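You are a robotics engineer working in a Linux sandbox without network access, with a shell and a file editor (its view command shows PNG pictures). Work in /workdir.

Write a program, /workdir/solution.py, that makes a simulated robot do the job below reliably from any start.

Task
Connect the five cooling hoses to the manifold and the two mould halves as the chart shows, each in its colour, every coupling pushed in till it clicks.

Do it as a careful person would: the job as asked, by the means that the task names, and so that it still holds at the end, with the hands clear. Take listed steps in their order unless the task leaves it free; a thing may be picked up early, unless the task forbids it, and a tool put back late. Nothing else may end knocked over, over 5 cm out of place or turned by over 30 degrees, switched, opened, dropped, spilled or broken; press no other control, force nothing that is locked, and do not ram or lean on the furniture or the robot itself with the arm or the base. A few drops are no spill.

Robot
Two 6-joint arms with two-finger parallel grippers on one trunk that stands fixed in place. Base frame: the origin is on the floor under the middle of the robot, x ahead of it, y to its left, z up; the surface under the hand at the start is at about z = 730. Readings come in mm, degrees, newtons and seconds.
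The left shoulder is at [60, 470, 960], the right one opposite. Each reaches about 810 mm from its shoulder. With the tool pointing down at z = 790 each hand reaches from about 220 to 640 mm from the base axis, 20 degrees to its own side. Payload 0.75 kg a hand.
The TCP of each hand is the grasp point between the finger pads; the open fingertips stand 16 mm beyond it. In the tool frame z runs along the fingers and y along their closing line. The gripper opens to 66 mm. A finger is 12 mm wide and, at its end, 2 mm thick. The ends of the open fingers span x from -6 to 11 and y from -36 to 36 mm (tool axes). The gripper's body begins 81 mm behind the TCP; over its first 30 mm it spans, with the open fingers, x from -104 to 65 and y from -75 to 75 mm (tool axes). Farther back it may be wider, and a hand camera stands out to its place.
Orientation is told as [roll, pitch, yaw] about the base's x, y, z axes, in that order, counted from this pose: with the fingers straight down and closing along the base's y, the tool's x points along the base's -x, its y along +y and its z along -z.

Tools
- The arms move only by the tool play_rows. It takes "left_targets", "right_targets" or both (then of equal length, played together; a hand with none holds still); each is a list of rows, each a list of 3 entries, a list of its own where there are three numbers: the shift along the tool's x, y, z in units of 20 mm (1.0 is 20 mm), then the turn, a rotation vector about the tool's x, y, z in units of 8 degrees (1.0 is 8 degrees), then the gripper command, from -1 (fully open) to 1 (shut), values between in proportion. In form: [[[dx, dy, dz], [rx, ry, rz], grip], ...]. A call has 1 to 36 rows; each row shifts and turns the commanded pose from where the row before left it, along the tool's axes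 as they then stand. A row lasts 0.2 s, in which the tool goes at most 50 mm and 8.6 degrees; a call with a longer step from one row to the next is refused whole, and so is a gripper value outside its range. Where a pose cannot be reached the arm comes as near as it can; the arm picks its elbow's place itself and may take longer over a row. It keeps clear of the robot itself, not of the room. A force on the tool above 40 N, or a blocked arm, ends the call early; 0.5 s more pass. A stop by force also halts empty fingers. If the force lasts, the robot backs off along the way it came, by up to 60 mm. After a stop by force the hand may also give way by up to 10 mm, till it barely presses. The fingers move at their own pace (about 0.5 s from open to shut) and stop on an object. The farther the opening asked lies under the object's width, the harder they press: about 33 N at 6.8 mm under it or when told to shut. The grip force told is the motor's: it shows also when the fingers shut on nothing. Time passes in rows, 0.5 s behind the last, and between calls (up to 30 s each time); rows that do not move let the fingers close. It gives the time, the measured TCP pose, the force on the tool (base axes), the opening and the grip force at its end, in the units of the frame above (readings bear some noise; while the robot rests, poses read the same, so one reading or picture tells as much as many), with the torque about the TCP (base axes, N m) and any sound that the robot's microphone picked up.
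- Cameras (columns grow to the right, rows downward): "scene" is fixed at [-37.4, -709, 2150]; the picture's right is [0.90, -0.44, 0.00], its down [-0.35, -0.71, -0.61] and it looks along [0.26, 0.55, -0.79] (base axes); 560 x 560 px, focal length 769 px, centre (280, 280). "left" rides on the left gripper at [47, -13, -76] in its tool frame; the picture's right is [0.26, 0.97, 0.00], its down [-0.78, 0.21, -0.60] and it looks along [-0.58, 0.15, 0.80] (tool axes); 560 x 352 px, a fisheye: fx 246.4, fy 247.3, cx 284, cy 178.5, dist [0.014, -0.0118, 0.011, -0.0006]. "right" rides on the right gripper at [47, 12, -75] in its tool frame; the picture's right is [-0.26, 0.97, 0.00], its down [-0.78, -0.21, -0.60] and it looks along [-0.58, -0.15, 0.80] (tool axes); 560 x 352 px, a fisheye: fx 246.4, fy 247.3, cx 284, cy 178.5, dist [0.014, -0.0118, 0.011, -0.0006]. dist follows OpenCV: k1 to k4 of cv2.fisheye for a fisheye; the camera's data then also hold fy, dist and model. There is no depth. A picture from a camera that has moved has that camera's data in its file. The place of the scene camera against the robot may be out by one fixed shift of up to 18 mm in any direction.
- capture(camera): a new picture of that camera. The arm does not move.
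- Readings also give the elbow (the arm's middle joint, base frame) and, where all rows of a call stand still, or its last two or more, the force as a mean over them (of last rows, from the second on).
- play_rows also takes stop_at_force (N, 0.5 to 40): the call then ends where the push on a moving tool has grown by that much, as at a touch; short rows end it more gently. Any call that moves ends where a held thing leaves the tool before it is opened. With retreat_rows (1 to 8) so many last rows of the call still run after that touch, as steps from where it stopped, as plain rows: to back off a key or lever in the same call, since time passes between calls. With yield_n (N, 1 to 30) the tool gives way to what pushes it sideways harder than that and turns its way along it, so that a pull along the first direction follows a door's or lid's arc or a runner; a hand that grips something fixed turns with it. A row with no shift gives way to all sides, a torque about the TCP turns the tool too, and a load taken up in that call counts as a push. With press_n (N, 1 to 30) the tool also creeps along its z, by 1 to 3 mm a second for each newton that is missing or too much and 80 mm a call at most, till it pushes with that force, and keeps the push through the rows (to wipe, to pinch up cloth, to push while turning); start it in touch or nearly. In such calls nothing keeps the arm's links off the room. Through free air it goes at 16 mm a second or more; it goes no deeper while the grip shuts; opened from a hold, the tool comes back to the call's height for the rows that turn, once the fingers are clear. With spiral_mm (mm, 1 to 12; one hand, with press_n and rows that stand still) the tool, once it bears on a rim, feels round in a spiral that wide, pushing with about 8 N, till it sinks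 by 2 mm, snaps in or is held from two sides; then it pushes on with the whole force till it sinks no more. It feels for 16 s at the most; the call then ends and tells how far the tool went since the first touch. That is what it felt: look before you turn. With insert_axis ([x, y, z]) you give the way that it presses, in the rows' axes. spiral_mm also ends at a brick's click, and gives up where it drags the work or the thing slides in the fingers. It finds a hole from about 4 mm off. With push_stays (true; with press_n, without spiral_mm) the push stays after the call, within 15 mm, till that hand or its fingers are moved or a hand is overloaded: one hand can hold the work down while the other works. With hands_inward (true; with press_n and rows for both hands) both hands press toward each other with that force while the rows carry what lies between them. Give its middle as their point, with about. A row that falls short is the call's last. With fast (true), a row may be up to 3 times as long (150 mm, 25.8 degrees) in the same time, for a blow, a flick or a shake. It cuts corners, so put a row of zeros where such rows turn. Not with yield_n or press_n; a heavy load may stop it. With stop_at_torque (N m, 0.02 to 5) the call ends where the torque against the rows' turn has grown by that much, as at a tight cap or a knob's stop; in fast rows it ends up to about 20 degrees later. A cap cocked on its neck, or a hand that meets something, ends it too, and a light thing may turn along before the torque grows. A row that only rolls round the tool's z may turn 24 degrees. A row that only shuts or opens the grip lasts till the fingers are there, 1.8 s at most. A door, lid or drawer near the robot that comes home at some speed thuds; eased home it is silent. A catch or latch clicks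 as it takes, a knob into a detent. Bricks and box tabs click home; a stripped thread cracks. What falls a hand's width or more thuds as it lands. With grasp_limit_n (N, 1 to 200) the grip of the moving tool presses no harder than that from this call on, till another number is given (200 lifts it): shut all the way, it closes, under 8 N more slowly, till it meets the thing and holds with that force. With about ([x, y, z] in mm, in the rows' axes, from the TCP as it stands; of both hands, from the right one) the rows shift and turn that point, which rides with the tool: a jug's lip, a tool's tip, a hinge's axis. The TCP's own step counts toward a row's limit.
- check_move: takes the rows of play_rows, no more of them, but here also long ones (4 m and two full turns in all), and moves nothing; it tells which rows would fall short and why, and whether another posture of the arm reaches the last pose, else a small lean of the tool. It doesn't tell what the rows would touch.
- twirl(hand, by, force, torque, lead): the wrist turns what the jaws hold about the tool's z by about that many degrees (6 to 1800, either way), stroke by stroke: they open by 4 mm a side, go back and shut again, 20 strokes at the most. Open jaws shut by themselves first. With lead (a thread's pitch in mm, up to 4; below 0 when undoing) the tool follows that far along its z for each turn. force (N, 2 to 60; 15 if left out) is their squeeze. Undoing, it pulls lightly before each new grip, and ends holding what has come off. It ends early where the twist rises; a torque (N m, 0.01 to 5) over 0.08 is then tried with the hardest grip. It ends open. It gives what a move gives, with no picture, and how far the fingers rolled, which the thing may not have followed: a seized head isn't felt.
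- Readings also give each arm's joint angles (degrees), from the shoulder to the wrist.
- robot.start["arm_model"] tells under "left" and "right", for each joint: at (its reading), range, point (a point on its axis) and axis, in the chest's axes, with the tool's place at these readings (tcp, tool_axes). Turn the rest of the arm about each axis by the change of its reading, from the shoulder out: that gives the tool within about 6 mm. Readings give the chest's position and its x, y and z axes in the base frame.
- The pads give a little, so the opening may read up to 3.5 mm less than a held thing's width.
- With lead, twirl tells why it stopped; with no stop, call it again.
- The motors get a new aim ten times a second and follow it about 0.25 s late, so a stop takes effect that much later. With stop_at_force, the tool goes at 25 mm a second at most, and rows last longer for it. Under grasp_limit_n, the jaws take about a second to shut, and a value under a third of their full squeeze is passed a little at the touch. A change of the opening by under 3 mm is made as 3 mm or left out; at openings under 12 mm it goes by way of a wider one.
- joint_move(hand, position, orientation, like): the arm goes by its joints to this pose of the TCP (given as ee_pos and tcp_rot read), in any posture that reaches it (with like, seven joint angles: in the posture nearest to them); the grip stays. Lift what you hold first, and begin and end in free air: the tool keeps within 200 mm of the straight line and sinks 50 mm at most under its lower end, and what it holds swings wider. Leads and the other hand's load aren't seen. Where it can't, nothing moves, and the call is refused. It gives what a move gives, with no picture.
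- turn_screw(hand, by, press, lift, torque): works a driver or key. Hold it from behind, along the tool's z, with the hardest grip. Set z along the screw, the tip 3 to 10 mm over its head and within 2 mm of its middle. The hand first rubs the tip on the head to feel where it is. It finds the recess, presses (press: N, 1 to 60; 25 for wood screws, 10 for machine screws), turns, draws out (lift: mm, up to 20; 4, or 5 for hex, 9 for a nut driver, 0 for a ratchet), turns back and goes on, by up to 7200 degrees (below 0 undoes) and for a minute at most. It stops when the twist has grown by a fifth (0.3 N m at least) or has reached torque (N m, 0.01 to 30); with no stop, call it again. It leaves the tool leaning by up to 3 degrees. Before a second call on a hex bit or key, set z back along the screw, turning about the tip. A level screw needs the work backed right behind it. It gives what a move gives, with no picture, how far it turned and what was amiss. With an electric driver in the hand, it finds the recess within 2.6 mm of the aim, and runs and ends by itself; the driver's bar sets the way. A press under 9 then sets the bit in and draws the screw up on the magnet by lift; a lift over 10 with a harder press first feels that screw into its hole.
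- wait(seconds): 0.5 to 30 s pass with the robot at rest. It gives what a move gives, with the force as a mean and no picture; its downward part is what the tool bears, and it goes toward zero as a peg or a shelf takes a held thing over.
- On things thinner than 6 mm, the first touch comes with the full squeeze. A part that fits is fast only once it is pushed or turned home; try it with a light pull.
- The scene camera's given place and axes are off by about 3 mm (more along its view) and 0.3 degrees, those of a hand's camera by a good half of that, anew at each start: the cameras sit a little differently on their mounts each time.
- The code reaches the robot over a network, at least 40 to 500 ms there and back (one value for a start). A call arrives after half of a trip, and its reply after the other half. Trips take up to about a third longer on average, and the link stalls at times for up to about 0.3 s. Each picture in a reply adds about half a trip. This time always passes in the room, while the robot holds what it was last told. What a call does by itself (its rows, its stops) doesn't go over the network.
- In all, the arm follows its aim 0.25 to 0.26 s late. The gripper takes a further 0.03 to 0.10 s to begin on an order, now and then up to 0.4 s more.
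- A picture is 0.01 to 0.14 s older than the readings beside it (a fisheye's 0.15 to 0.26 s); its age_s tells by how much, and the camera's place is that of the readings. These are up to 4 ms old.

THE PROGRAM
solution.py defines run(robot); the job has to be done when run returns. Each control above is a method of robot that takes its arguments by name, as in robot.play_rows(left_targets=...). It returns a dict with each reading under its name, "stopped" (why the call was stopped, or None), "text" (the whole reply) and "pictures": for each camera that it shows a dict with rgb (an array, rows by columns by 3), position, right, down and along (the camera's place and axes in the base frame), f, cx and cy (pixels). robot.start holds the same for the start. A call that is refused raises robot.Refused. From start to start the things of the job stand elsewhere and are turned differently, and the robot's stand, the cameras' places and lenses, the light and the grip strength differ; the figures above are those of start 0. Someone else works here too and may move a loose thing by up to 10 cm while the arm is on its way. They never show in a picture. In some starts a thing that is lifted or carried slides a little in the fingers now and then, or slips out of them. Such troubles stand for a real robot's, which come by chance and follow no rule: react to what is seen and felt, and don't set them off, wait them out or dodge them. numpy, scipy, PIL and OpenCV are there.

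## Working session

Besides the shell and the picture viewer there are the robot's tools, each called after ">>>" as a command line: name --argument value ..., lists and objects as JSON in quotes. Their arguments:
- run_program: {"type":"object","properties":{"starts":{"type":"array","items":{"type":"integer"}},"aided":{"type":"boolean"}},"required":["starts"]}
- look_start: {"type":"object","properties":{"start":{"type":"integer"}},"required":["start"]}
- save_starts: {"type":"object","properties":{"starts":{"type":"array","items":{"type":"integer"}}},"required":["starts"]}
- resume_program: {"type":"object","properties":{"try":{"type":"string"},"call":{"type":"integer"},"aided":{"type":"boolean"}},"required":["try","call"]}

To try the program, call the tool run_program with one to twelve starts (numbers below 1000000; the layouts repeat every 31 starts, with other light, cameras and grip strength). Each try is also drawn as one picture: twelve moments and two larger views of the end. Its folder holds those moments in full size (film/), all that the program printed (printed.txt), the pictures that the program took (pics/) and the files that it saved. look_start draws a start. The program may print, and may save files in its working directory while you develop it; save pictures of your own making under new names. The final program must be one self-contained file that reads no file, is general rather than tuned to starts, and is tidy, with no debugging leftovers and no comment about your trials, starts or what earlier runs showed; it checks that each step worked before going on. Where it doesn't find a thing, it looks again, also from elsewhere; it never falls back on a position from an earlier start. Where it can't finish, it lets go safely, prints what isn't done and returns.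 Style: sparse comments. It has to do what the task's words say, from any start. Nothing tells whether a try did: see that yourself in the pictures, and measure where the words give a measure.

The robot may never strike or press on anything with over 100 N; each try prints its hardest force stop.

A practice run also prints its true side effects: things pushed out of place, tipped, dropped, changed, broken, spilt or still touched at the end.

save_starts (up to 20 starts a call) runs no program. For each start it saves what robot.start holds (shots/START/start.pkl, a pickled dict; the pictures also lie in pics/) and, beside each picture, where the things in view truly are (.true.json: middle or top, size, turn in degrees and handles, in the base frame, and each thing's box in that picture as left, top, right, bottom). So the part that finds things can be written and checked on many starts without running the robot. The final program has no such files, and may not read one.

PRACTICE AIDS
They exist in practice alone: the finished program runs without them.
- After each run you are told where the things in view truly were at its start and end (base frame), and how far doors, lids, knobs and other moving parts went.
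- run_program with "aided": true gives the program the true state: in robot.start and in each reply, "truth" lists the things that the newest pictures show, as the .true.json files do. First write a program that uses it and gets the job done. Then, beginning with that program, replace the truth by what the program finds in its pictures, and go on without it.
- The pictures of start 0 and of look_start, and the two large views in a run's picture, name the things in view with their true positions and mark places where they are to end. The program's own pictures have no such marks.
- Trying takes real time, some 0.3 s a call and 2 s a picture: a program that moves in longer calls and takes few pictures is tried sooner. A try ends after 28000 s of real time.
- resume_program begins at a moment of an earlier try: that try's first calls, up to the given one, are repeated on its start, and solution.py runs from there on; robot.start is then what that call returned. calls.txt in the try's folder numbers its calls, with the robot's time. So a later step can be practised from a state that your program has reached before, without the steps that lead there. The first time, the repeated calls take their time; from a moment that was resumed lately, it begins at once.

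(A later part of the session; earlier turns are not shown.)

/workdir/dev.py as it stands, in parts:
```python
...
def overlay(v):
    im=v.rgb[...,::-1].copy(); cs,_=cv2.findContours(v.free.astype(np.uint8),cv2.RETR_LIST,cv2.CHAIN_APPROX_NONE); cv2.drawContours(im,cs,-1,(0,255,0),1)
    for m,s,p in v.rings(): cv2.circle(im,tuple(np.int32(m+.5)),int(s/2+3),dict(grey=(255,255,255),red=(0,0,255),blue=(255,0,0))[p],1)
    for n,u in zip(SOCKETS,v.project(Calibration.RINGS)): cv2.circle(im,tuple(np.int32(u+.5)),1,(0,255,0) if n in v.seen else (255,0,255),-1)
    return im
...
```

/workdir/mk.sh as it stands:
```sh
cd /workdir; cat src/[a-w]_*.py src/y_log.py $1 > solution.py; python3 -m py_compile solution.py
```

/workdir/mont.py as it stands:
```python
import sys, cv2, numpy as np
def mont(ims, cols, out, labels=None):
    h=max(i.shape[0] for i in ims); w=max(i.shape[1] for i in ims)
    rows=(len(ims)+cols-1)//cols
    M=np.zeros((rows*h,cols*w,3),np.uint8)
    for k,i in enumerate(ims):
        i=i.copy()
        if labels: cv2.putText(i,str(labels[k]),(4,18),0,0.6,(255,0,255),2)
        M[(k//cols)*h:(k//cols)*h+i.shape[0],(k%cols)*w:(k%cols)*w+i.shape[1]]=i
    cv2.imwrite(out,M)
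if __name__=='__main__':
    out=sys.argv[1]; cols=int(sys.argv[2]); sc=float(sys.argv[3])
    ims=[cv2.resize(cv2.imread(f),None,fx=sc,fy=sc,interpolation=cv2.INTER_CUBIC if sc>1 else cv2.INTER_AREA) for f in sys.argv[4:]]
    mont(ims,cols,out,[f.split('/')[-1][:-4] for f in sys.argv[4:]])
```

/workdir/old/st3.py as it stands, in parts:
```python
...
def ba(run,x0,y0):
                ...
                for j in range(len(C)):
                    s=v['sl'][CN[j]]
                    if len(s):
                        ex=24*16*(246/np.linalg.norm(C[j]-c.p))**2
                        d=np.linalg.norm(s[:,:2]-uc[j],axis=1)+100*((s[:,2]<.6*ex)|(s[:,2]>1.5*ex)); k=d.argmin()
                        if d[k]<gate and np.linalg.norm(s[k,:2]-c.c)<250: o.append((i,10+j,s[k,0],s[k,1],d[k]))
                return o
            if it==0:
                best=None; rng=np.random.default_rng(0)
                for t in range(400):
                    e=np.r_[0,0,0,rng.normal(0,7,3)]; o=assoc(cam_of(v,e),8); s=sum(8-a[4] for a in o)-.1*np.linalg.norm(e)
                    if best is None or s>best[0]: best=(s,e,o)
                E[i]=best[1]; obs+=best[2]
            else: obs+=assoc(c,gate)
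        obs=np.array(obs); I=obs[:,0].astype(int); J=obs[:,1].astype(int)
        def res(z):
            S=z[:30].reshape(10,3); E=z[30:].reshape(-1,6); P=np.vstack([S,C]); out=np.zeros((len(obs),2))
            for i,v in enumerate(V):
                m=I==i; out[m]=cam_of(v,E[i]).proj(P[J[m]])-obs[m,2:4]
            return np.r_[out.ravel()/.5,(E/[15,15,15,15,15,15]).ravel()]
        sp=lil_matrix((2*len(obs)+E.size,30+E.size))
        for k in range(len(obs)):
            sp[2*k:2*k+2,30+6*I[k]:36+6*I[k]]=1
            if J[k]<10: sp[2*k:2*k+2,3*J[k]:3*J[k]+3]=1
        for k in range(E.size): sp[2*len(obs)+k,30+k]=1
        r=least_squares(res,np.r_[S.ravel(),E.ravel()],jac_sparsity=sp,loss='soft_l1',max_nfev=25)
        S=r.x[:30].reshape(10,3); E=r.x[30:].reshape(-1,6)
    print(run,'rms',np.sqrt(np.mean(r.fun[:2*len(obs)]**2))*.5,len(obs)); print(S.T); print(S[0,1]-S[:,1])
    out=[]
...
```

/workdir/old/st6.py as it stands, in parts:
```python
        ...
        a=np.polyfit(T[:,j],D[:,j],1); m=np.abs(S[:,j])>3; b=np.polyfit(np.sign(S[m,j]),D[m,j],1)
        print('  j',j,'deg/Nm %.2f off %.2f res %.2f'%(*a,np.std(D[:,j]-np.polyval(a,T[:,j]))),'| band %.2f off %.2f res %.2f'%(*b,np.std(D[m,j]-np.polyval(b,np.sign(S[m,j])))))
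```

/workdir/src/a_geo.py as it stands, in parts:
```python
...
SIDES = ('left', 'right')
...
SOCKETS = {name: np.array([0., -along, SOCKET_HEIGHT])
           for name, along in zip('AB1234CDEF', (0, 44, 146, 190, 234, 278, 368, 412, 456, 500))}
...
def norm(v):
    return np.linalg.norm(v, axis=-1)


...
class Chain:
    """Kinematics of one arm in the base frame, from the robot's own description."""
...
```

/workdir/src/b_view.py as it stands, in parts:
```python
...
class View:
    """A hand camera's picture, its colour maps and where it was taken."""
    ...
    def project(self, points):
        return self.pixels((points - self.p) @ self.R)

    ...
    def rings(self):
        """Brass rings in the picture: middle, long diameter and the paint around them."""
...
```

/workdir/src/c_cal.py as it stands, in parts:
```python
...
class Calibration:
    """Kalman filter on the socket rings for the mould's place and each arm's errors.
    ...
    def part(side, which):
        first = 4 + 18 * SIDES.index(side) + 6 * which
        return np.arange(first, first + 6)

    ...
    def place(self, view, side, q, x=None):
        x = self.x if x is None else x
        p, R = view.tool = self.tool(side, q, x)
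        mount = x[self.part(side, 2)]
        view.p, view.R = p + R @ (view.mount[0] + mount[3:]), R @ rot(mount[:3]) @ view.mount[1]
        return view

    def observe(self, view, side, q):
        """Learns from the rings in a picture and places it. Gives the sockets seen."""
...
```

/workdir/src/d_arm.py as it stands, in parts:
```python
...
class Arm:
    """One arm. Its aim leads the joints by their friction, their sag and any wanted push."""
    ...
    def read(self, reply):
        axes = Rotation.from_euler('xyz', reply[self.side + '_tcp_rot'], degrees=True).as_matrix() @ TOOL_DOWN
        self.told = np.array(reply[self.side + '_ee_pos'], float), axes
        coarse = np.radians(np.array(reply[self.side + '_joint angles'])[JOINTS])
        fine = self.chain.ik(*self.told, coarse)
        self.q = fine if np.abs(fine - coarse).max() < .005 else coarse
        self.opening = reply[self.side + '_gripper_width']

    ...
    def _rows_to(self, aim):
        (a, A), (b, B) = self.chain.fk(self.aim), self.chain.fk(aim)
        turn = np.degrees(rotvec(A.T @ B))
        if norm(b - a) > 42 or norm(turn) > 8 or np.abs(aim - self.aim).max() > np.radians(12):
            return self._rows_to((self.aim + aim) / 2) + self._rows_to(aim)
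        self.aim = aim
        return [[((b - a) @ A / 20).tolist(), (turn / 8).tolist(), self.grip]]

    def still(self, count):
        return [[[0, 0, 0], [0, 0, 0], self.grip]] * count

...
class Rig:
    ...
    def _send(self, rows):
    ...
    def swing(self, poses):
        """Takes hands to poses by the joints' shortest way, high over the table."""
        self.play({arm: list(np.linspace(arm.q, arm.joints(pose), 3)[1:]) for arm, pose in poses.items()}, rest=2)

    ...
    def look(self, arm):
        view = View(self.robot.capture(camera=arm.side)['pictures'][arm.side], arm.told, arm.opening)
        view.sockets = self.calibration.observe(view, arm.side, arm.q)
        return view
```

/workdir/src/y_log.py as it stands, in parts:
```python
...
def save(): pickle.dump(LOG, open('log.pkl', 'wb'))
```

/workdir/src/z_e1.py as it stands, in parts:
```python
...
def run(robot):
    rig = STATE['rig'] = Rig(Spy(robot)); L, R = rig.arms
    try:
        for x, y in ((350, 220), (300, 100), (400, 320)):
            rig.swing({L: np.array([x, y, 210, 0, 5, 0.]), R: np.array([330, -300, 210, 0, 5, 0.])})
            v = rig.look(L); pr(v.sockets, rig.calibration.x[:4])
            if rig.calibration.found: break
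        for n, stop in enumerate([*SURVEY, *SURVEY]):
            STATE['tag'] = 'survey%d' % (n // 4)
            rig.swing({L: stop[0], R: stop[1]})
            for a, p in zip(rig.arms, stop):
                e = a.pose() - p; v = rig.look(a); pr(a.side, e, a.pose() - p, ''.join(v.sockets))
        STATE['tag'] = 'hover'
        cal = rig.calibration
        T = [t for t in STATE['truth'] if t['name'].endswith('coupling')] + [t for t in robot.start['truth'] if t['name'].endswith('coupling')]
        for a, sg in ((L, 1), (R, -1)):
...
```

```bash
cd /workdir; ls runs; cat runs/011_start7/out.txt; tail -1 runs/011_start7/calls.txt
```

```text
003_start1
004_start3
004_start4
004_start7
005_start1
006_start1
007_start1
008_start1
009_start4
010_start1
011_start0
011_start22
011_start7
2 ['B', '2', '1', '3'] [514.3 366.6 730.1  -0. ]
4 left [-0.1  0.8 -1.7  0.1  0.3 -0.2] [-2.6  4.9 -1.4 -0.6  0.5 -0.8] 21C34
5 right [-7.5  4.6 -1.4 -1.  -0.5 -0.9] [-7.5  4.6 -1.4 -1.  -0.5 -0.9] 
7 left [-0.5 -2.1  0.7 -0.5 -0.3 -0.3] [-0.5 -2.1  0.7 -0.5 -0.3 -0.3] 
8 right [-1.8  1.3 -0.2  0.  -0.3 -0. ] [-1.8  1.3 -0.2  0.  -0.3 -0. ] 
10 left [ 1.2 -0.5 -0.3  0.   0.4 -0.2] [ 1.2 -0.5 -0.3  0.   0.4 -0.2] 
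11 right [ 2.5  0.7 -0.8  0.4  1.  -0.1] [-3.  -4.3 -5.9  4.   0.1 -1.6] FEB4DC
13 left [ 0.7  1.5 -0.4  0.1  0.4  0.2] [ 2.3  1.4 -0.2  0.3  0.6  0.1] 4B31
14 right [-0.8  0.8  2.6 -0.1  0.2  0.3] [-0.7 -0.   5.4 -0.2  0.6  0.5] CE4D
16 left [-0.3  2.  -0.4 -0.2 -0.3  0.6] [-0.5  3.  -0.3 -0.2 -0.3  0.5] 321C4
17 right [-1.1  0.1  1.   0.2 -0.3  1.2] [ 0.2  3.   4.4  0.6 -0.4  1.9] F
19 left [-0.4 -2.6  1.   0.2  0.1 -0.9] [-0.4 -2.6  1.   0.2  0.1 -0.9] 
20 right [-2.   1.7  0.   0.1 -0.3 -0.5] [-2.   1.7 -0.   0.1 -0.3 -0.5] 
22 left [ 1.3  0.6 -0.3 -0.2  0.2  0.3] [ 1.3  0.6 -0.3 -0.2  0.2  0.3] 
23 right [ 1.5  0.2 -2.9  0.8  0.6 -0.3] [ 2.2 -1.1 -5.   1.   0.5 -0.5] FEBDC
25 left [ 1.7 -0.5  0.8 -0.1  0.3  0.3] [ 2.2 -0.9  0.7 -0.   0.4  0.1] 4B31
26 right [-0.3 -0.2  3.5 -0.8  0.5  0.7] [-0.9 -0.5  5.1 -0.9  0.7  0.9] C3E4D
34 hover left [ 5.1 -0.1 -0.2 -0.1 -0.  -0.3] [0.2 1.3 0.4] [-0.3 -0.7 -0.3] [ 0.2  0.  -0.2]
41 hover left [ 1.6 -1.3  2.1  0.2 -0.2 -0.4] [-0.2 -0.4 -0. ] [-0.4  1.   0.1] [ 1.3 -0.4 -0.5]
50 hover right [ 0.9  1.7  1.5 -0.2  0.3  0.9] [-1.5  0.6 -0.6] [-0.1 -1.6 -0.1] [-0.1 -0.2 -2.3]
57 hover right [-0.6  4.8  4.3  0.2 -0.9  0.1] [ 2.  -0.9  0.3] [-0.3 -1.5 -0.7] [ 1.3 -1.9 -4.3]
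58 75.7 s play_rows
```

```bash
cd /workdir; cat >> dev.py <<'E'
def load(run):
    L=pickle.load(open((run if '/' in run else 'runs/'+run)+'/log.pkl','rb'))
    for n,k,o,m in L:
        if n=='capture':
            for d in o['pictures'].values(): d['rgb']=cv2.imdecode(d['rgb'],1)
    return L
def views(run,upto=10**9):
    L=load(run); st=L[0][2]
    cal=Calibration({h:Chain(st['arm_model'][h],np.array(st['chest position'])) for h in SIDES}); arms={h:Arm(h,cal,st) for h in SIDES}; out=[]
    for i,(n,k,o,m) in enumerate(L[:upto]):
        if n!='capture':
            for a in arms.values(): a.read(o)
            continue
        a=arms[k['camera']]; d=o['pictures'][a.side]
        v=View(d,a.told,a.opening); v.rgb=d['rgb']; v.side=a.side; v.q=a.q; v.truth=o.get('truth'); v.call=i; v.meta=m; v.tag=m['tag']; v.lean=m['arms'][a.side]['lean']
        v.before=cal.place(v,a.side,a.q).project(cal.RINGS); v.sockets=v.seen=cal.observe(v,a.side,a.q); out.append(v)
    return cal,out
E
cat > t1.py <<'E'
exec(open('dev.py').read())
cal,V=views('011_start22')
mont([overlay(v) for v in V if v.tag=='survey1']+[overlay(v) for v in V if v.tag=='hover'][:4],4,'v/a.png')
np.set_printoptions(precision=2)
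for run in ('011_start7','011_start22'):
  L=load(run); st=L[0][2]; cal=Calibration({h:Chain(st['arm_model'][h],np.array(st['chest position'])) for h in SIDES}); arms={h:Arm(h,cal,st) for h in SIDES}
  for i,(n,k,o,m) in enumerate(L):
    if n=='play_rows' and i>28:
        for h in SIDES:
            if h+'_targets' in k and (h=='right' or run[-1]=='2'):
                q0=arms[h].q; arms[h].read(o); a=m['arms'][h]
                print(i,h[0],'lag',np.degrees(a['aim']-arms[h].q),'lean',a['lean'].astype(int),'dq',np.degrees(arms[h].q-q0).round(1))
E
python3 t1.py
```

```text
43 r lag [ 0.6   0.73 -0.62 -0.8   0.44  1.31] lean [ 1  1 -1 -1 -1  1] dq [-19.8 -48.9  75.6  -2.4 -27.6 -14.1]
44 r lag [ 0.59  0.7  -0.59 -0.81  0.42  0.8 ] lean [ 1  1 -1 -1 -1  1] dq [ 0.   0.  -0.   0.   0.   0.5]
45 r lag [ 0.25  0.55  0.67 -0.07  0.01  0.4 ] lean [ 1  1  1 -1 -1  1] dq [ 25.9  44.5 -34.8 -10.1  10.5 119.6]
47 r lag [-0.17  0.59  0.53  0.14  0.23 -0.35] lean [-1  1  1  1 -1 -1] dq [-0.3  3.   1.3  0.9 -4.3 -0.2]
48 r lag [-0.17  0.4  -0.03 -0.19  0.03 -0.05] lean [-1  1 -1 -1  1 -1] dq [-0.1  0.2 -0.3 -0.4  0.8 -0.4]
49 r lag [-0.2  -0.66  0.53  0.36  0.09  0.14] lean [-1 -1  1  1 -1  1] dq [ 0.  -0.   0.3  0.1 -1.   0.8]
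51 r lag [-0.14 -0.73 -0.44  0.4   0.18 -0.57] lean [-1 -1 -1  1  1 -1] dq [-0.1 -8.6 -3.4  0.3 12.6 -2.4]
52 r lag [-0.34  0.4   0.92  0.07 -0.2   0.2 ] lean [-1  1  1  1 -1  1] dq [ -1.9  14.4 -16.   -0.4  -0.2  -2.3]
54 r lag [-0.2   0.54  0.73 -0.12  0.06  0.4 ] lean [-1  1  1 -1 -1  1] dq [-0.2  3.   1.  -1.1 -3.2  0.9]
55 r lag [ 0.28  0.09  0.6   0.13 -0.46  0.47] lean [ 1  1 -1  1  1  1] dq [-0.   0.6 -0.8  0.5  1.1  0.1]
56 r lag [ 0.4  -1.22  1.2  -0.05 -0.5   0.47] lean [ 1 -1  1 -1 -1  1] dq [ 0.  -0.   0.7 -0.5 -1.2  0.1]
58 r lag [ 0.28 -1.13 -0.12  0.03  0.04 -0.33] lean [ 1 -1 -1  1  1 -1] dq [ 0.3 -7.7 -3.9  0.7 11.5 -1.9]
29 l lag [-0.39  0.42  0.38 -0.42  0.21  0.31] lean [-1  1  1 -1 -1  1] dq [-24.1  17.7  40.8 -25.6 -50.9  89.2]
31 l lag [-0.2   0.42  0.53 -0.8   0.22  0.55] lean [-1  1  1 -1 -1  1] dq [-0.2  4.9  0.7 -2.2 -4.7  4. ]
32 l lag [ 0.29  0.2   0.55 -0.89 -0.    0.82] lean [ 1  1  1 -1 -1  1] dq [ 0.   0.2  0.1 -0.3  0.2 -0. ]
33 l lag [ 0.36 -0.83  0.6  -0.98  0.05  1.12] lean [ 1 -1  1 -1 -1  1] dq [ 0.1 -0.1 -0.  -0.  -0.3 -0. ]
35 l lag [ 0.3  -0.6  -0.5  -0.36  0.35 -0.21] lean [ 1 -1 -1  1  1 -1] dq [  0.1 -14.5  -3.2   6.8  15.8 -10. ]
36 l lag [0.29 0.44 0.31 0.03 0.05 0.23] lean [ 1  1  1 -1 -1  1] dq [ 30.8  21.1 -18.6   7.5   5.6  25.3]
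38 l lag [ 0.23  0.1   0.75  0.36 -0.31  0.1 ] lean [ 1  1  1  1 -1  1] dq [ 0.1  4.5  0.2  0.3 -3.9  1.5]
39 l lag [-0.14 -1.02  0.52  0.2   0.2  -0.36] lean [-1 -1  1 -1 -1 -1] dq [-0.  -0.1  0.7 -0.5 -0.9 -0.3]
40 l lag [-0.17 -1.2   0.15  0.21 -0.15  0.35] lean [-1 -1 -1  1  1  1] dq [-0.  -0.1 -0.6  0.8  1.2  0.1]
42 l lag [-0.07 -1.37  0.07  0.38 -0.12 -0.55] lean [-1 -1 -1  1  1 -1] dq [ -0.1 -10.9  -2.9   1.1  12.9  -4.1]
43 l lag [ 0.07 -0.25  0.01 -0.28  0.26  0.17] lean [-1 -1  1  1 -1 -1] dq [ -29.2  -36.    22.8   16.7   -4.7 -126.8]
43 r lag [ 0.35  0.75 -0.01 -0.7   0.29  0.5 ] lean [ 1  1  1 -1  1  1] dq [-25.8 -35.3  64.9   0.9 -29.9 -25.1]
44 r lag [ 0.35  0.74 -0.01 -0.61  0.25  0.47] lean [ 1  1  1 -1  1  1] dq [ 0.   0.   0.  -0.1  0.   0. ]
45 r lag [-0.19  0.85  0.26 -0.43  0.2   0.49] lean [-1  1  1 -1 -1  1] dq [ 12.9  36.9 -21.2 -14.7   0.9 109.2]
47 r lag [-0.33  0.86  0.41 -0.53  0.14  0.44] lean [-1  1  1 -1 -1  1] dq [-0.1  3.6  0.7 -0.  -3.6  1.2]
48 r lag [-0.34  0.7   0.47 -0.63  0.09 -0.2 ] lean [-1  1  1 -1 -1 -1] dq [-0.1  0.2  0.1 -0.  -0.  -0.1]
49 r lag [-0.3  -0.39  0.47 -0.53 -0.01  0.12] lean [-1 -1  1 -1 -1 -1] dq [-0.1  0.   0.1 -0.2  0.  -0.3]
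51 r lag [ 0.05 -0.91 -0.2  -0.34 -0.04 -0.32] lean [ 1 -1 -1  1  1 -1] dq [ 0.  -9.2 -3.4  1.4 12.7 -2.7]
52 r lag [ 0.17  0.39  0.74 -0.34 -0.15  0.44] lean [ 1  1  1  1 -1  1] dq [  6.4  29.3 -44.2   1.9  14.2   2.2]
54 r lag [-0.42  0.58  0.45 -0.11 -0.    0.27] lean [-1  1  1  1 -1  1] dq [-0.   2.5  1.6  0.5 -3.7  0.4]
55 r lag [-0.45  0.29 -0.06 -0.02  0.04 -0.43] lean [-1  1 -1  1  1 -1] dq [-0.2  0.5 -0.5  0.1  0.5 -0.1]
56 r lag [-0.33 -0.87  0.61 -0.14 -0.08 -0.27] lean [-1 -1  1  1 -1 -1] dq [-0.2 -0.   0.3  0.2 -0.6 -0.2]
58 r lag [ 0.08 -1.43  0.22 -0.3  -0.24 -0.34] lean [ 1 -1 -1 -1  1 -1] dq [ 0.1 -5.6 -6.4 -0.7 12.5 -2.4]
```

View /workdir/v/a.png

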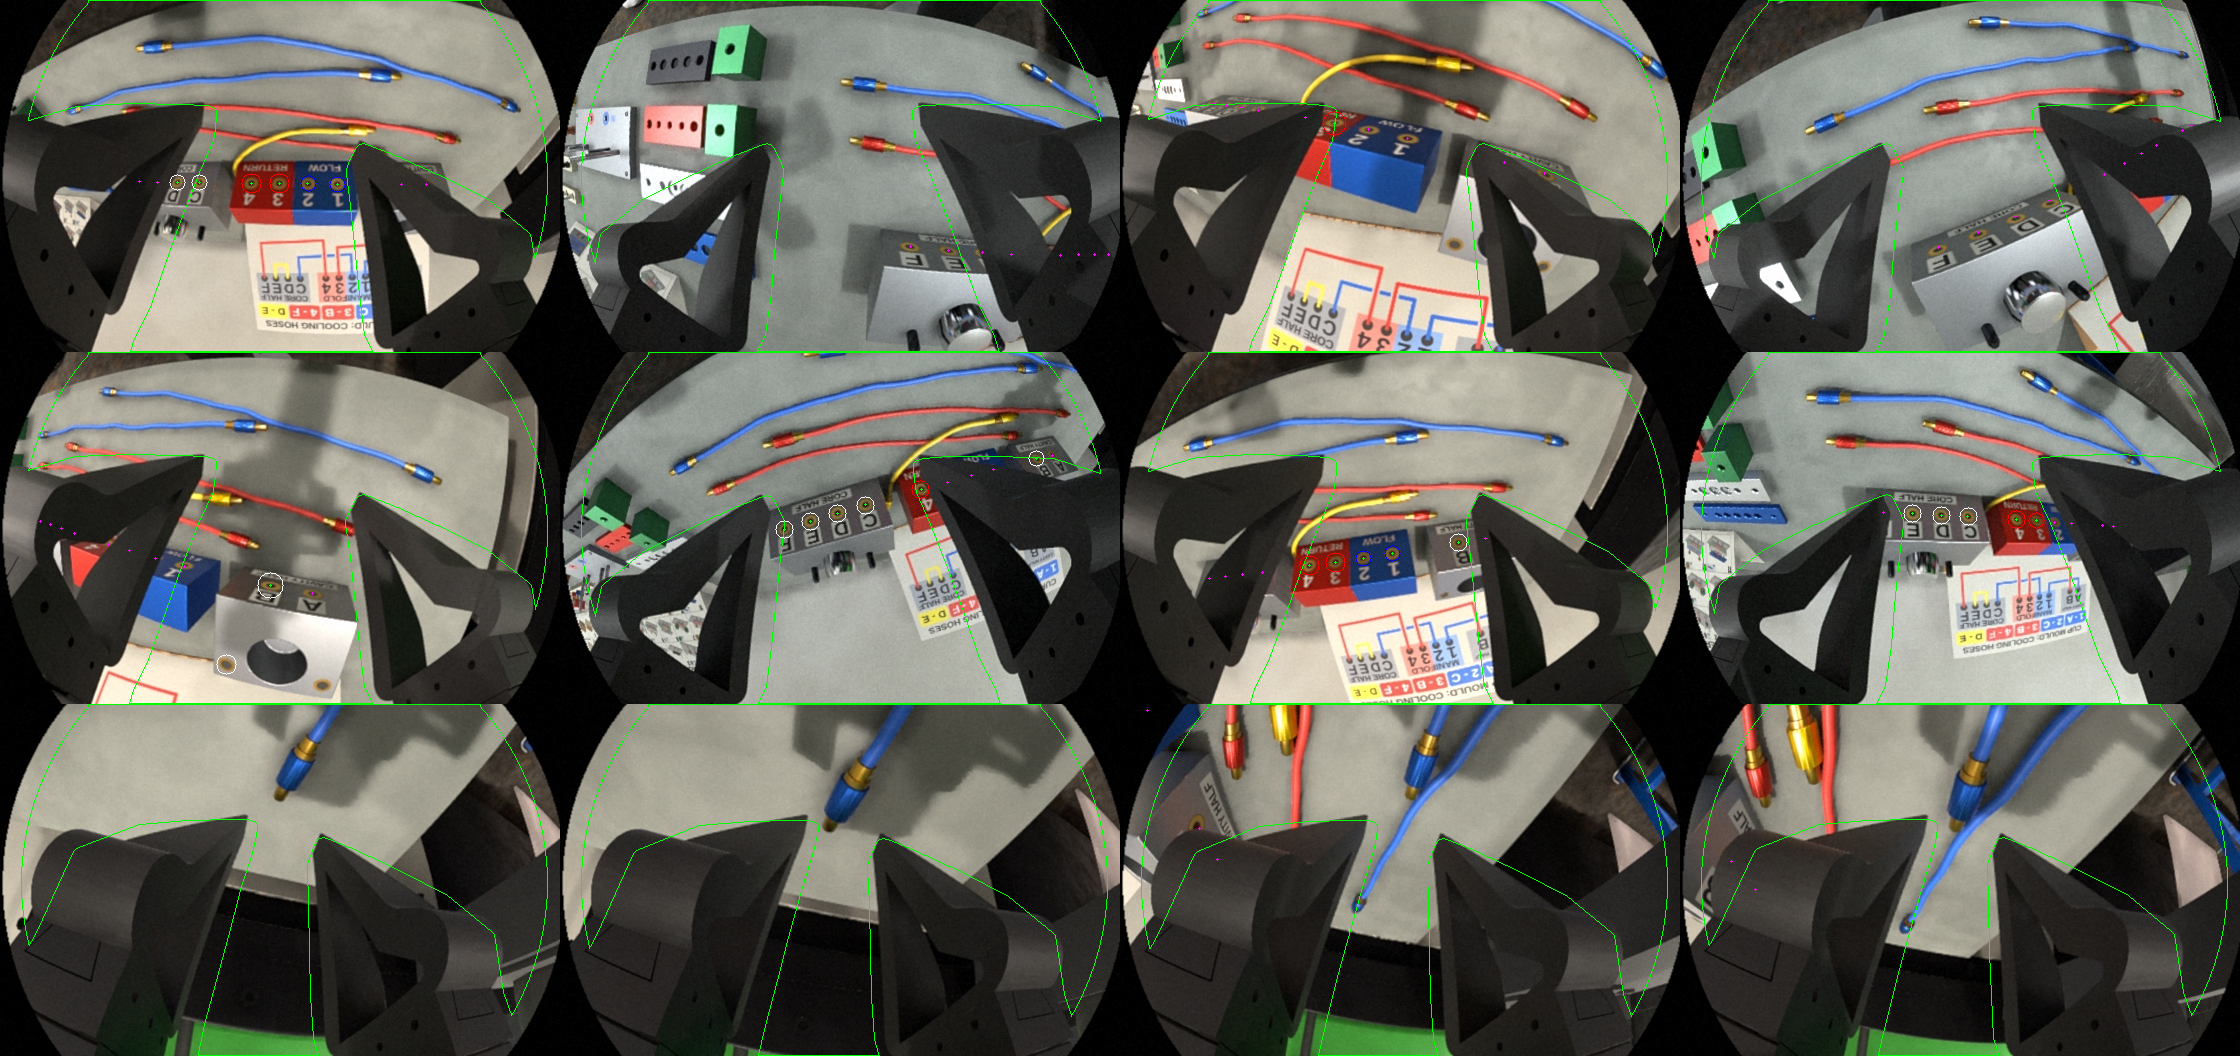

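```bash
cd /workdir; python3 - <<'E'
s=open('src/z_e1.py').read()
i=s.index("        for n, stop in enumerate")
s=s[:i]+'''        rng=np.random.default_rng(0)
        rig.swing({L: np.array([-70,-190,130,0,20,0.]), R: np.array([-70,-560,130,0,20,0.])})
        for n in range(72):
            rows={}; k=(1,3)[n//12%2]; STATE['tag']=k
            for a in rig.arms:
                if n==0: a.home=a.aim
                new=a.home+np.radians(rng.uniform(-1,1,6)*[.5,1.1,.8,.7,.6,.8])
                rows[a]=sum([a._rows_to(q) for q in np.linspace(a.aim,new,k+1)[1:]],[])+a.still(1)
            rig._send(rows)
            if n%6==0 or n%6==1:
                for a in rig.arms: rig.look(a)
    finally: save()
'''
open('src/z_e2.py','w').write(s)
E
sh mk.sh src/z_e2.py
```

```text
(no output)
```

>>> run_program --starts '[7,22]'

```text
start 7: the program ran to its end; ended at 104 s after 123 calls; force stops 0; side effects: none; picture: runs/012_start7/film.png
truly, at the start (base frame, mm): blue hose middle [284.0, 123.0, 734.0]; blue hose coupling middle [283.0, 357.0, 738.0], turned -179.0 degrees; blue hose coupling middle [289.0, -111.0, 738.0], turned 1.0 degrees; blue hose middle [324.0, 157.0, 734.0]; blue hose coupling middle [322.0, 391.0, 738.0], turned -179.0 degrees; blue hose coupling middle [329.0, -77.0, 738.0], turned 1.0 degrees; red hose middle [474.0, 124.0, 735.0]; red hose coupling middle [476.0, 358.0, 738.0], turned 180.0 degrees; red hose coupling middle [475.0, -110.0, 738.0], turned 0.0 degrees; red hose middle [383.0, 136.0, 735.0]; red hose coupling middle [393.0, 370.0, 738.0], turned 178.0 degrees; red hose coupling middle [377.0, -97.0, 738.0], turned -2.0 degrees; yellow hose middle [423.0, 150.0, 735.0]; yellow hose coupling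 middle [426.0, 299.0, 738.0], turned -2.0 degrees; yellow hose coupling middle [419.0, 1.0, 738.0], turned 179.0 degrees; green riser block middle [320.0, -345.0, 755.0], turned -90.0 degrees
truly, at the end (base frame, mm): blue hose middle [284.0, 123.0, 734.0]; blue hose coupling middle [283.0, 357.0, 738.0], turned -179.0 degrees; blue hose coupling middle [289.0, -111.0, 738.0], turned 1.0 degrees; blue hose middle [324.0, 157.0, 734.0]; blue hose coupling middle [322.0, 391.0, 738.0], turned -179.0 degrees; blue hose coupling middle [329.0, -77.0, 738.0], turned 1.0 degrees; red hose middle [474.0, 124.0, 735.0]; red hose coupling middle [476.0, 358.0, 738.0], turned 180.0 degrees; red hose coupling middle [475.0, -110.0, 738.0], turned 0.0 degrees; red hose middle [383.0, 136.0, 735.0]; red hose coupling middle [393.0, 370.0, 738.0], turned 178.0 degrees; red hose coupling middle [377.0, -97.0, 738.0], turned -2.0 degrees; yellow hose middle [423.0, 150.0, 735.0]; yellow hose coupling middle [426.0, 299.0, 738.0], turned -2.0 degrees; yellow hose coupling middle [419.0, 1.0, 738.0], turned 179.0 degrees; green riser block middle [410.0, -345.0, 755.0], turned -90.0 degrees

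start 22: the program ran to its end; ended at 119 s after 123 calls; force stops 0; side effects: none; picture: runs/012_start22/film.png
truly, at the start (base frame, mm): blue hose middle [321.0, 246.0, 734.0]; blue hose coupling middle [362.0, 476.0, 738.0], turned 170.0 degrees; blue hose coupling middle [283.0, 15.0, 738.0], turned -10.0 degrees; blue hose middle [342.0, 33.0, 734.0]; blue hose coupling middle [342.0, 268.0, 738.0], turned -180.0 degrees; blue hose coupling middle [345.0, -200.0, 738.0], turned 0.0 degrees; red hose middle [404.0, 164.0, 735.0]; red hose coupling middle [439.0, 396.0, 738.0], turned 171.0 degrees; red hose coupling middle [373.0, -68.0, 738.0], turned -8.0 degrees; red hose middle [436.0, 49.0, 735.0]; red hose coupling middle [475.0, 279.0, 738.0], turned 172.0 degrees; red hose coupling middle [409.0, -183.0, 738.0], turned -2.0 degrees; yellow hose middle [472.0, 119.0, 739.0]; yellow hose coupling middle [430.0, 252.0, 738.0], turned -176.0 degrees; yellow hose coupling middle [585.0, 45.0, 738.0], turned 78.0 degrees; green riser block middle [320.0, -345.0, 755.0], turned -90.0 degrees
truly, at the end (base frame, mm): blue hose middle [321.0, 246.0, 734.0]; blue hose coupling middle [362.0, 476.0, 738.0], turned 170.0 degrees; blue hose coupling middle [283.0, 15.0, 738.0], turned -10.0 degrees; blue hose middle [342.0, 33.0, 734.0]; blue hose coupling middle [342.0, 268.0, 738.0], turned -180.0 degrees; blue hose coupling middle [345.0, -200.0, 738.0], turned 0.0 degrees; red hose middle [404.0, 164.0, 735.0]; red hose coupling middle [439.0, 396.0, 738.0], turned 171.0 degrees; red hose coupling middle [373.0, -68.0, 738.0], turned -8.0 degrees; red hose middle [436.0, 49.0, 735.0]; red hose coupling middle [475.0, 279.0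, 738.0], turned 172.0 degrees; red hose coupling middle [409.0, -183.0, 738.0], turned -2.0 degrees; yellow hose middle [472.0, 119.0, 739.0]; yellow hose coupling middle [430.0, 252.0, 738.0], turned -176.0 degrees; green riser block middle [410.0, -345.0, 755.0], turned -90.0 degrees; green riser block middle [320.0, -345.0, 755.0], turned -90.0 degrees
```

```bash
cd /workdir; cat > t1.py <<'E'
exec(open('dev.py').read())
im=np.full((4*300,6*300,3),255,np.uint8); r=0
for run in ('012_start7','012_start22'):
  L=load(run); st=L[0][2]; cal=Calibration({h:Chain(st['arm_model'][h],np.array(st['chest position'])) for h in SIDES})
  for h in SIDES:
    a=Arm(h,cal,st); D=[]
    for i,(n,k,o,m) in enumerate(L):
        if n=='play_rows':
            q0=a.q; a.read(o)
            if m['tag']: D.append((m['arms'][h]['aim'],q0,a.q,m['tag']))
    for aim,q0,q,k in D:
        for j in range(6):
            x,y=np.degrees(aim-q0)[j],np.degrees(q-q0)[j]
            cv2.circle(im,(int(j*300+150+x*70),int(r*300+150-y*70)),2,(0,0,255) if k==1 else (255,0,0),-1)
    for j in range(6):
        for t in (-2,-1,0,1,2):
            cv2.line(im,(j*300+150+t*70,r*300+10),(j*300+150+t*70,r*300+290),(200,200,200)); cv2.line(im,(j*300+10,r*300+150+t*70),(j*300+290,r*300+150+t*70),(200,200,200))
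    r+=1
cv2.imwrite('v/a.png',im)
E
python3 t1.py
```

```text
(no output)
```

View /workdir/v/a.png

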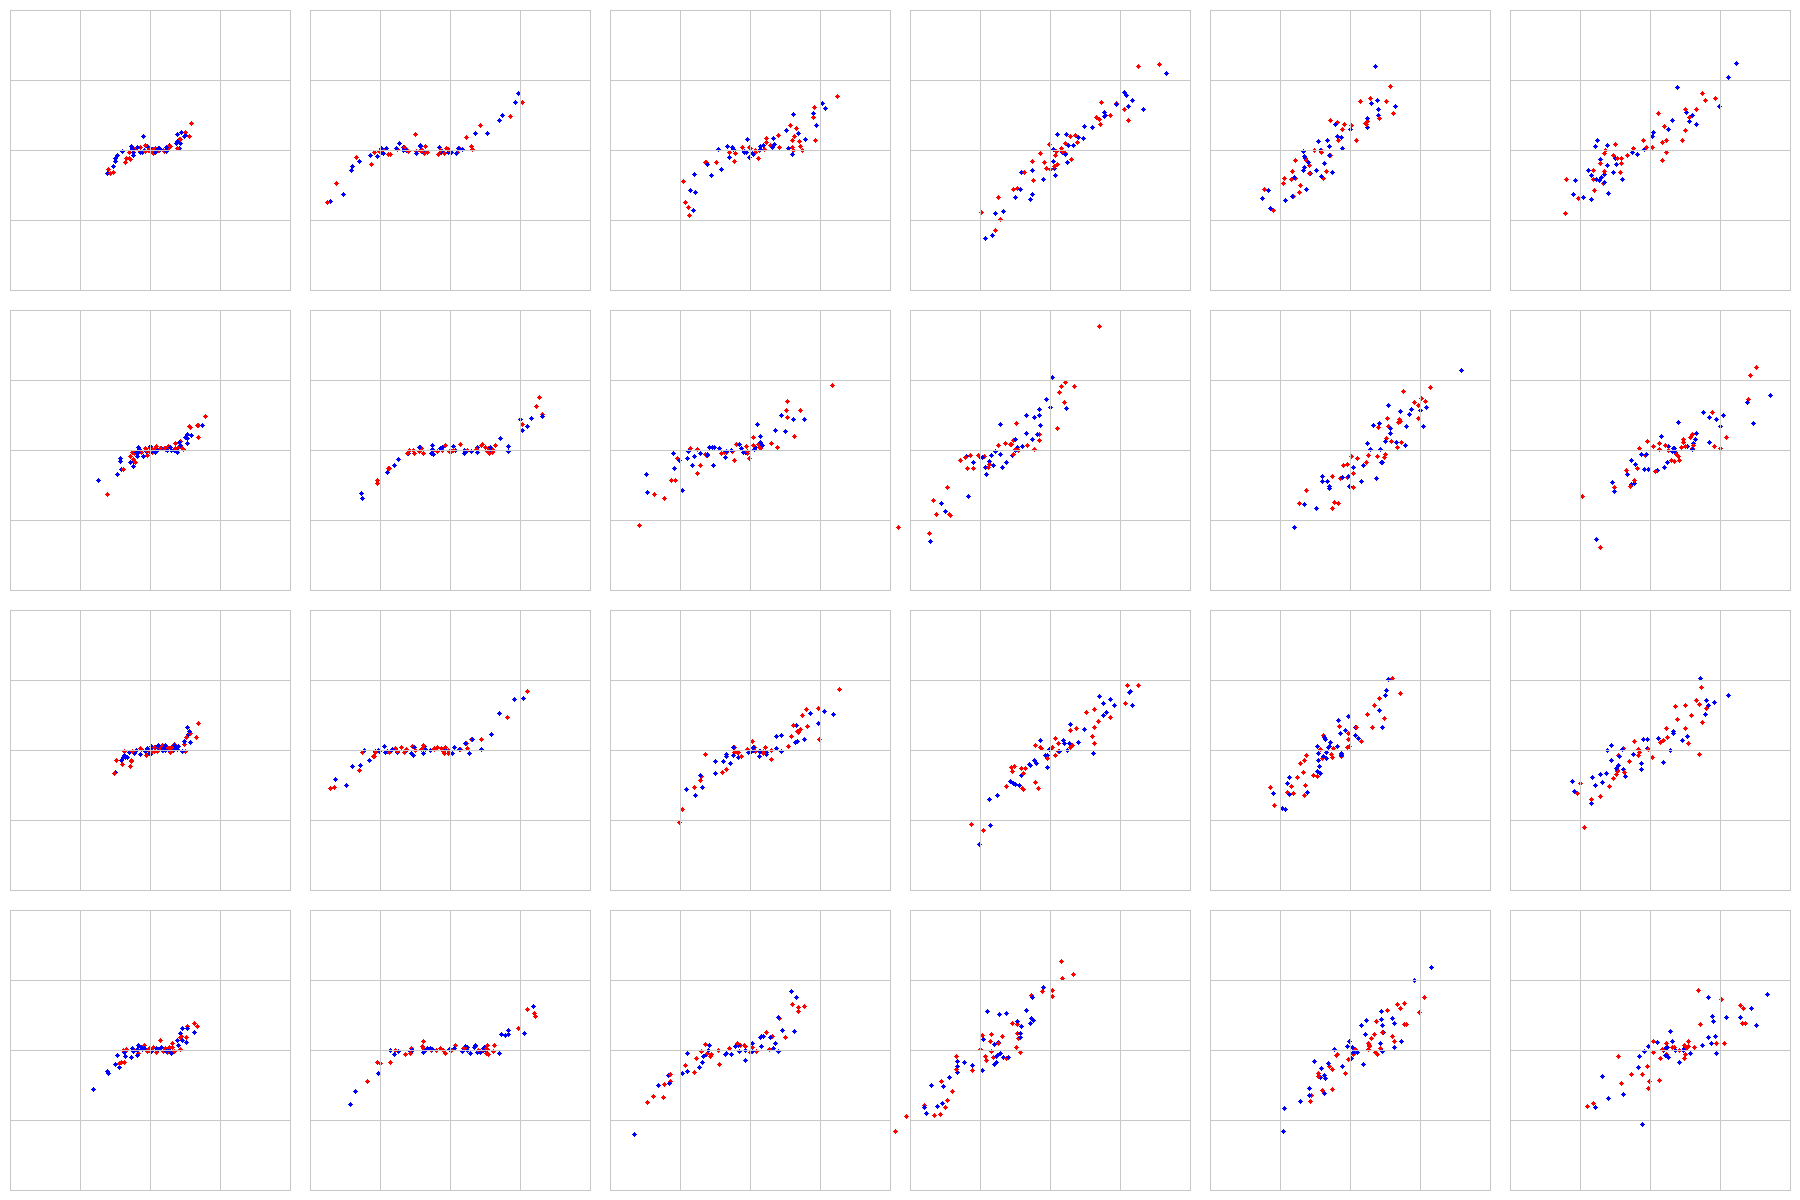

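```bash
cd /workdir; cat > t1.py <<'E'
exec(open('dev.py').read())
from scipy.optimize import least_squares
np.set_printoptions(precision=2)
for run in ('012_start7','012_start22'):
  L=load(run); st=L[0][2]; cal,V=views(run)
  for h in SIDES:
    a=Arm(h,cal,st); D=[]; hist={}
    for i,(n,k,o,m) in enumerate(L):
        if n=='play_rows':
            q0=a.q; a.read(o)
            if m['tag']: D.append(np.degrees([m['arms'][h]['aim'],q0,a.q]))
        hist[i]=len(D)-1
    D=np.array(D); lag=D[:,0]-D[:,2]; mv=D[:,2]-D[:,1]
    print(run,h,'q',D[0,2].round(),'lag sd',lag.std(0))
    for j in (2,3,4,5):
        x=D[:,0,j]-D[:,1,j]
        def f(p): 
            e=x-p[0]; return np.sign(e)*np.maximum(np.abs(e)-p[1],0)*p[2]+np.delete(lag-lag.mean(0),j,1)@p[3:8]+p[8]*np.linspace(-1,1,len(x))-mv[:,j]
        r=least_squares(f,np.r_[x.mean(),.1,1,np.zeros(6)]); print('   j',j,r.x,'res %.2f'%r.fun.std())
    W=[v for v in V if v.side==h and v.tag and len(v.seen)>0]; X=cal.x.copy(); X[cal.part(h,1)]=0; E=[]
    for v in W:
        r=np.array([x[0] for x in v.rings()]); J=[list(SOCKETS).index(n) for n in v.seen]
        u=cal.place(v,h,v.q,X).project(cal.RINGS[J]); d=r[None]-u[:,None]; E.append(d[np.arange(len(J)),norm(d).argmin(1)].mean(0))
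    E=np.array(E); A=np.array([np.r_[lag[hist[v.call]],D[hist[v.call],2]-D[:,2].mean(0),1] for v in W])
    c=np.linalg.lstsq(A,E,rcond=None)[0]; print('   px sd',E.std(0),'after',(E-A@c).std(0),len(W)); print(c.T)
E
python3 t1.py
```

```text
012_start7 left q [ 43.  22. 100. -21.  46.  52.] lag sd [0.22 0.48 0.33 0.18 0.2  0.29]
   j 2 [ 0.11  0.38  0.93 -0.04 -0.02  0.08  0.49  0.   -0.  ] res 0.10
   j 3 [ 0.24  0.01  0.87  0.11  0.1  -0.02  0.    0.19 -0.03] res 0.14
   j 4 [-0.32 -0.07  0.74  0.17  0.04  0.12 -0.1   0.02 -0.02] res 0.18
   j 5 [-0.2   0.09  0.76 -0.01  0.05 -0.08  0.51  0.14  0.05] res 0.15
   px sd [0.43 0.21] after [0.35 0.14] 24
[[-0.18  0.58  0.31 -0.39  1.05  0.32  1.   -0.1  -0.22 -0.21  0.12 -0.22  1.27]
 [-0.06  0.09 -0.41 -0.31  0.11 -0.07 -0.09 -0.   -0.22 -0.22  0.21 -0.27 -0.31]]
012_start7 right q [ 44.  21. 103. -20.  45.  59.] lag sd [0.22 0.48 0.37 0.22 0.21 0.29]
   j 2 [-0.3   0.36  0.82 -0.08  0.02  0.06  0.42 -0.01  0.03] res 0.10
   j 3 [-0.67  0.09  1.01  0.   -0.01  0.05 -0.23  0.39  0.08] res 0.15
   j 4 [ 0.34  0.02  0.92  0.05 -0.05 -0.02 -0.32 -0.14 -0.12] res 0.17
   j 5 [ 0.35  0.06  0.74  0.01  0.02  0.07  0.63 -0.13  0.01] res 0.15
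   px sd [0.16 0.27] after [0.09 0.18] 24
[[-0.11 -0.   -0.04  0.16 -0.01 -0.14  0.07 -0.12 -0.15 -0.3  -0.05  0.01  0.15]
 [ 0.17 -0.1  -0.11 -0.04 -0.1   0.01  0.97 -0.81 -0.03 -0.1   0.08  0.02  0.2 ]]
012_start22 left q [ 44.  23.  98. -18.  47.  60.] lag sd [0.23 0.49 0.3  0.21 0.18 0.27]
   j 2 [ 0.12  0.32  0.88 -0.13  0.03  0.16  0.33  0.1   0.04] res 0.08
   j 3 [ 0.1   0.06  0.89  0.01 -0.03  0.06 -0.09  0.3   0.02] res 0.14
   j 4 [-0.26  0.04  0.99 -0.1  -0.08 -0.1  -0.08  0.05 -0.01] res 0.16
   j 5 [-0.06  0.1   0.79 -0.19 -0.02  0.07  0.64  0.08  0.04] res 0.13
   px sd [0.19 0.15] after [0.16 0.12] 24
[[-0.4   0.02 -0.07 -0.15  0.32 -0.2   0.15 -0.19 -0.26 -0.03  0.1  -0.11  0.21]
 [ 0.26  0.06 -0.12 -0.64 -0.11 -0.36 -0.15  0.1  -0.02  0.13 -0.03 -0.05  0.39]]
012_start22 right q [ 41.  21. 102. -18.  43.  51.] lag sd [0.24 0.51 0.34 0.21 0.21 0.34]
   j 2 [-0.25  0.34  0.87 -0.01  0.02  0.    0.35 -0.06  0.01] res 0.09
   j 3 [-0.87  0.12  1.11  0.07 -0.04 -0.02 -0.03  0.31 -0.03] res 0.15
   j 4 [ 0.12  0.08  0.92  0.13 -0.08  0.02 -0.19  0.03  0.11] res 0.16
   j 5 [ 0.4   0.11  0.7   0.05 -0.01  0.06  0.69 -0.06 -0.03] res 0.16
   px sd [0.14 0.11] after [0.09 0.09] 23
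[[-0.31  0.02  0.04  0.07 -0.12  0.09 -0.29  0.22 -0.17  0.   -0.06 -0.21 -0.01]
 [-0.06 -0.06 -0.07 -0.01 -0.27 -0.08  0.25  0.03 -0.07  0.02 -0.2  -0.09  0.04]]
```

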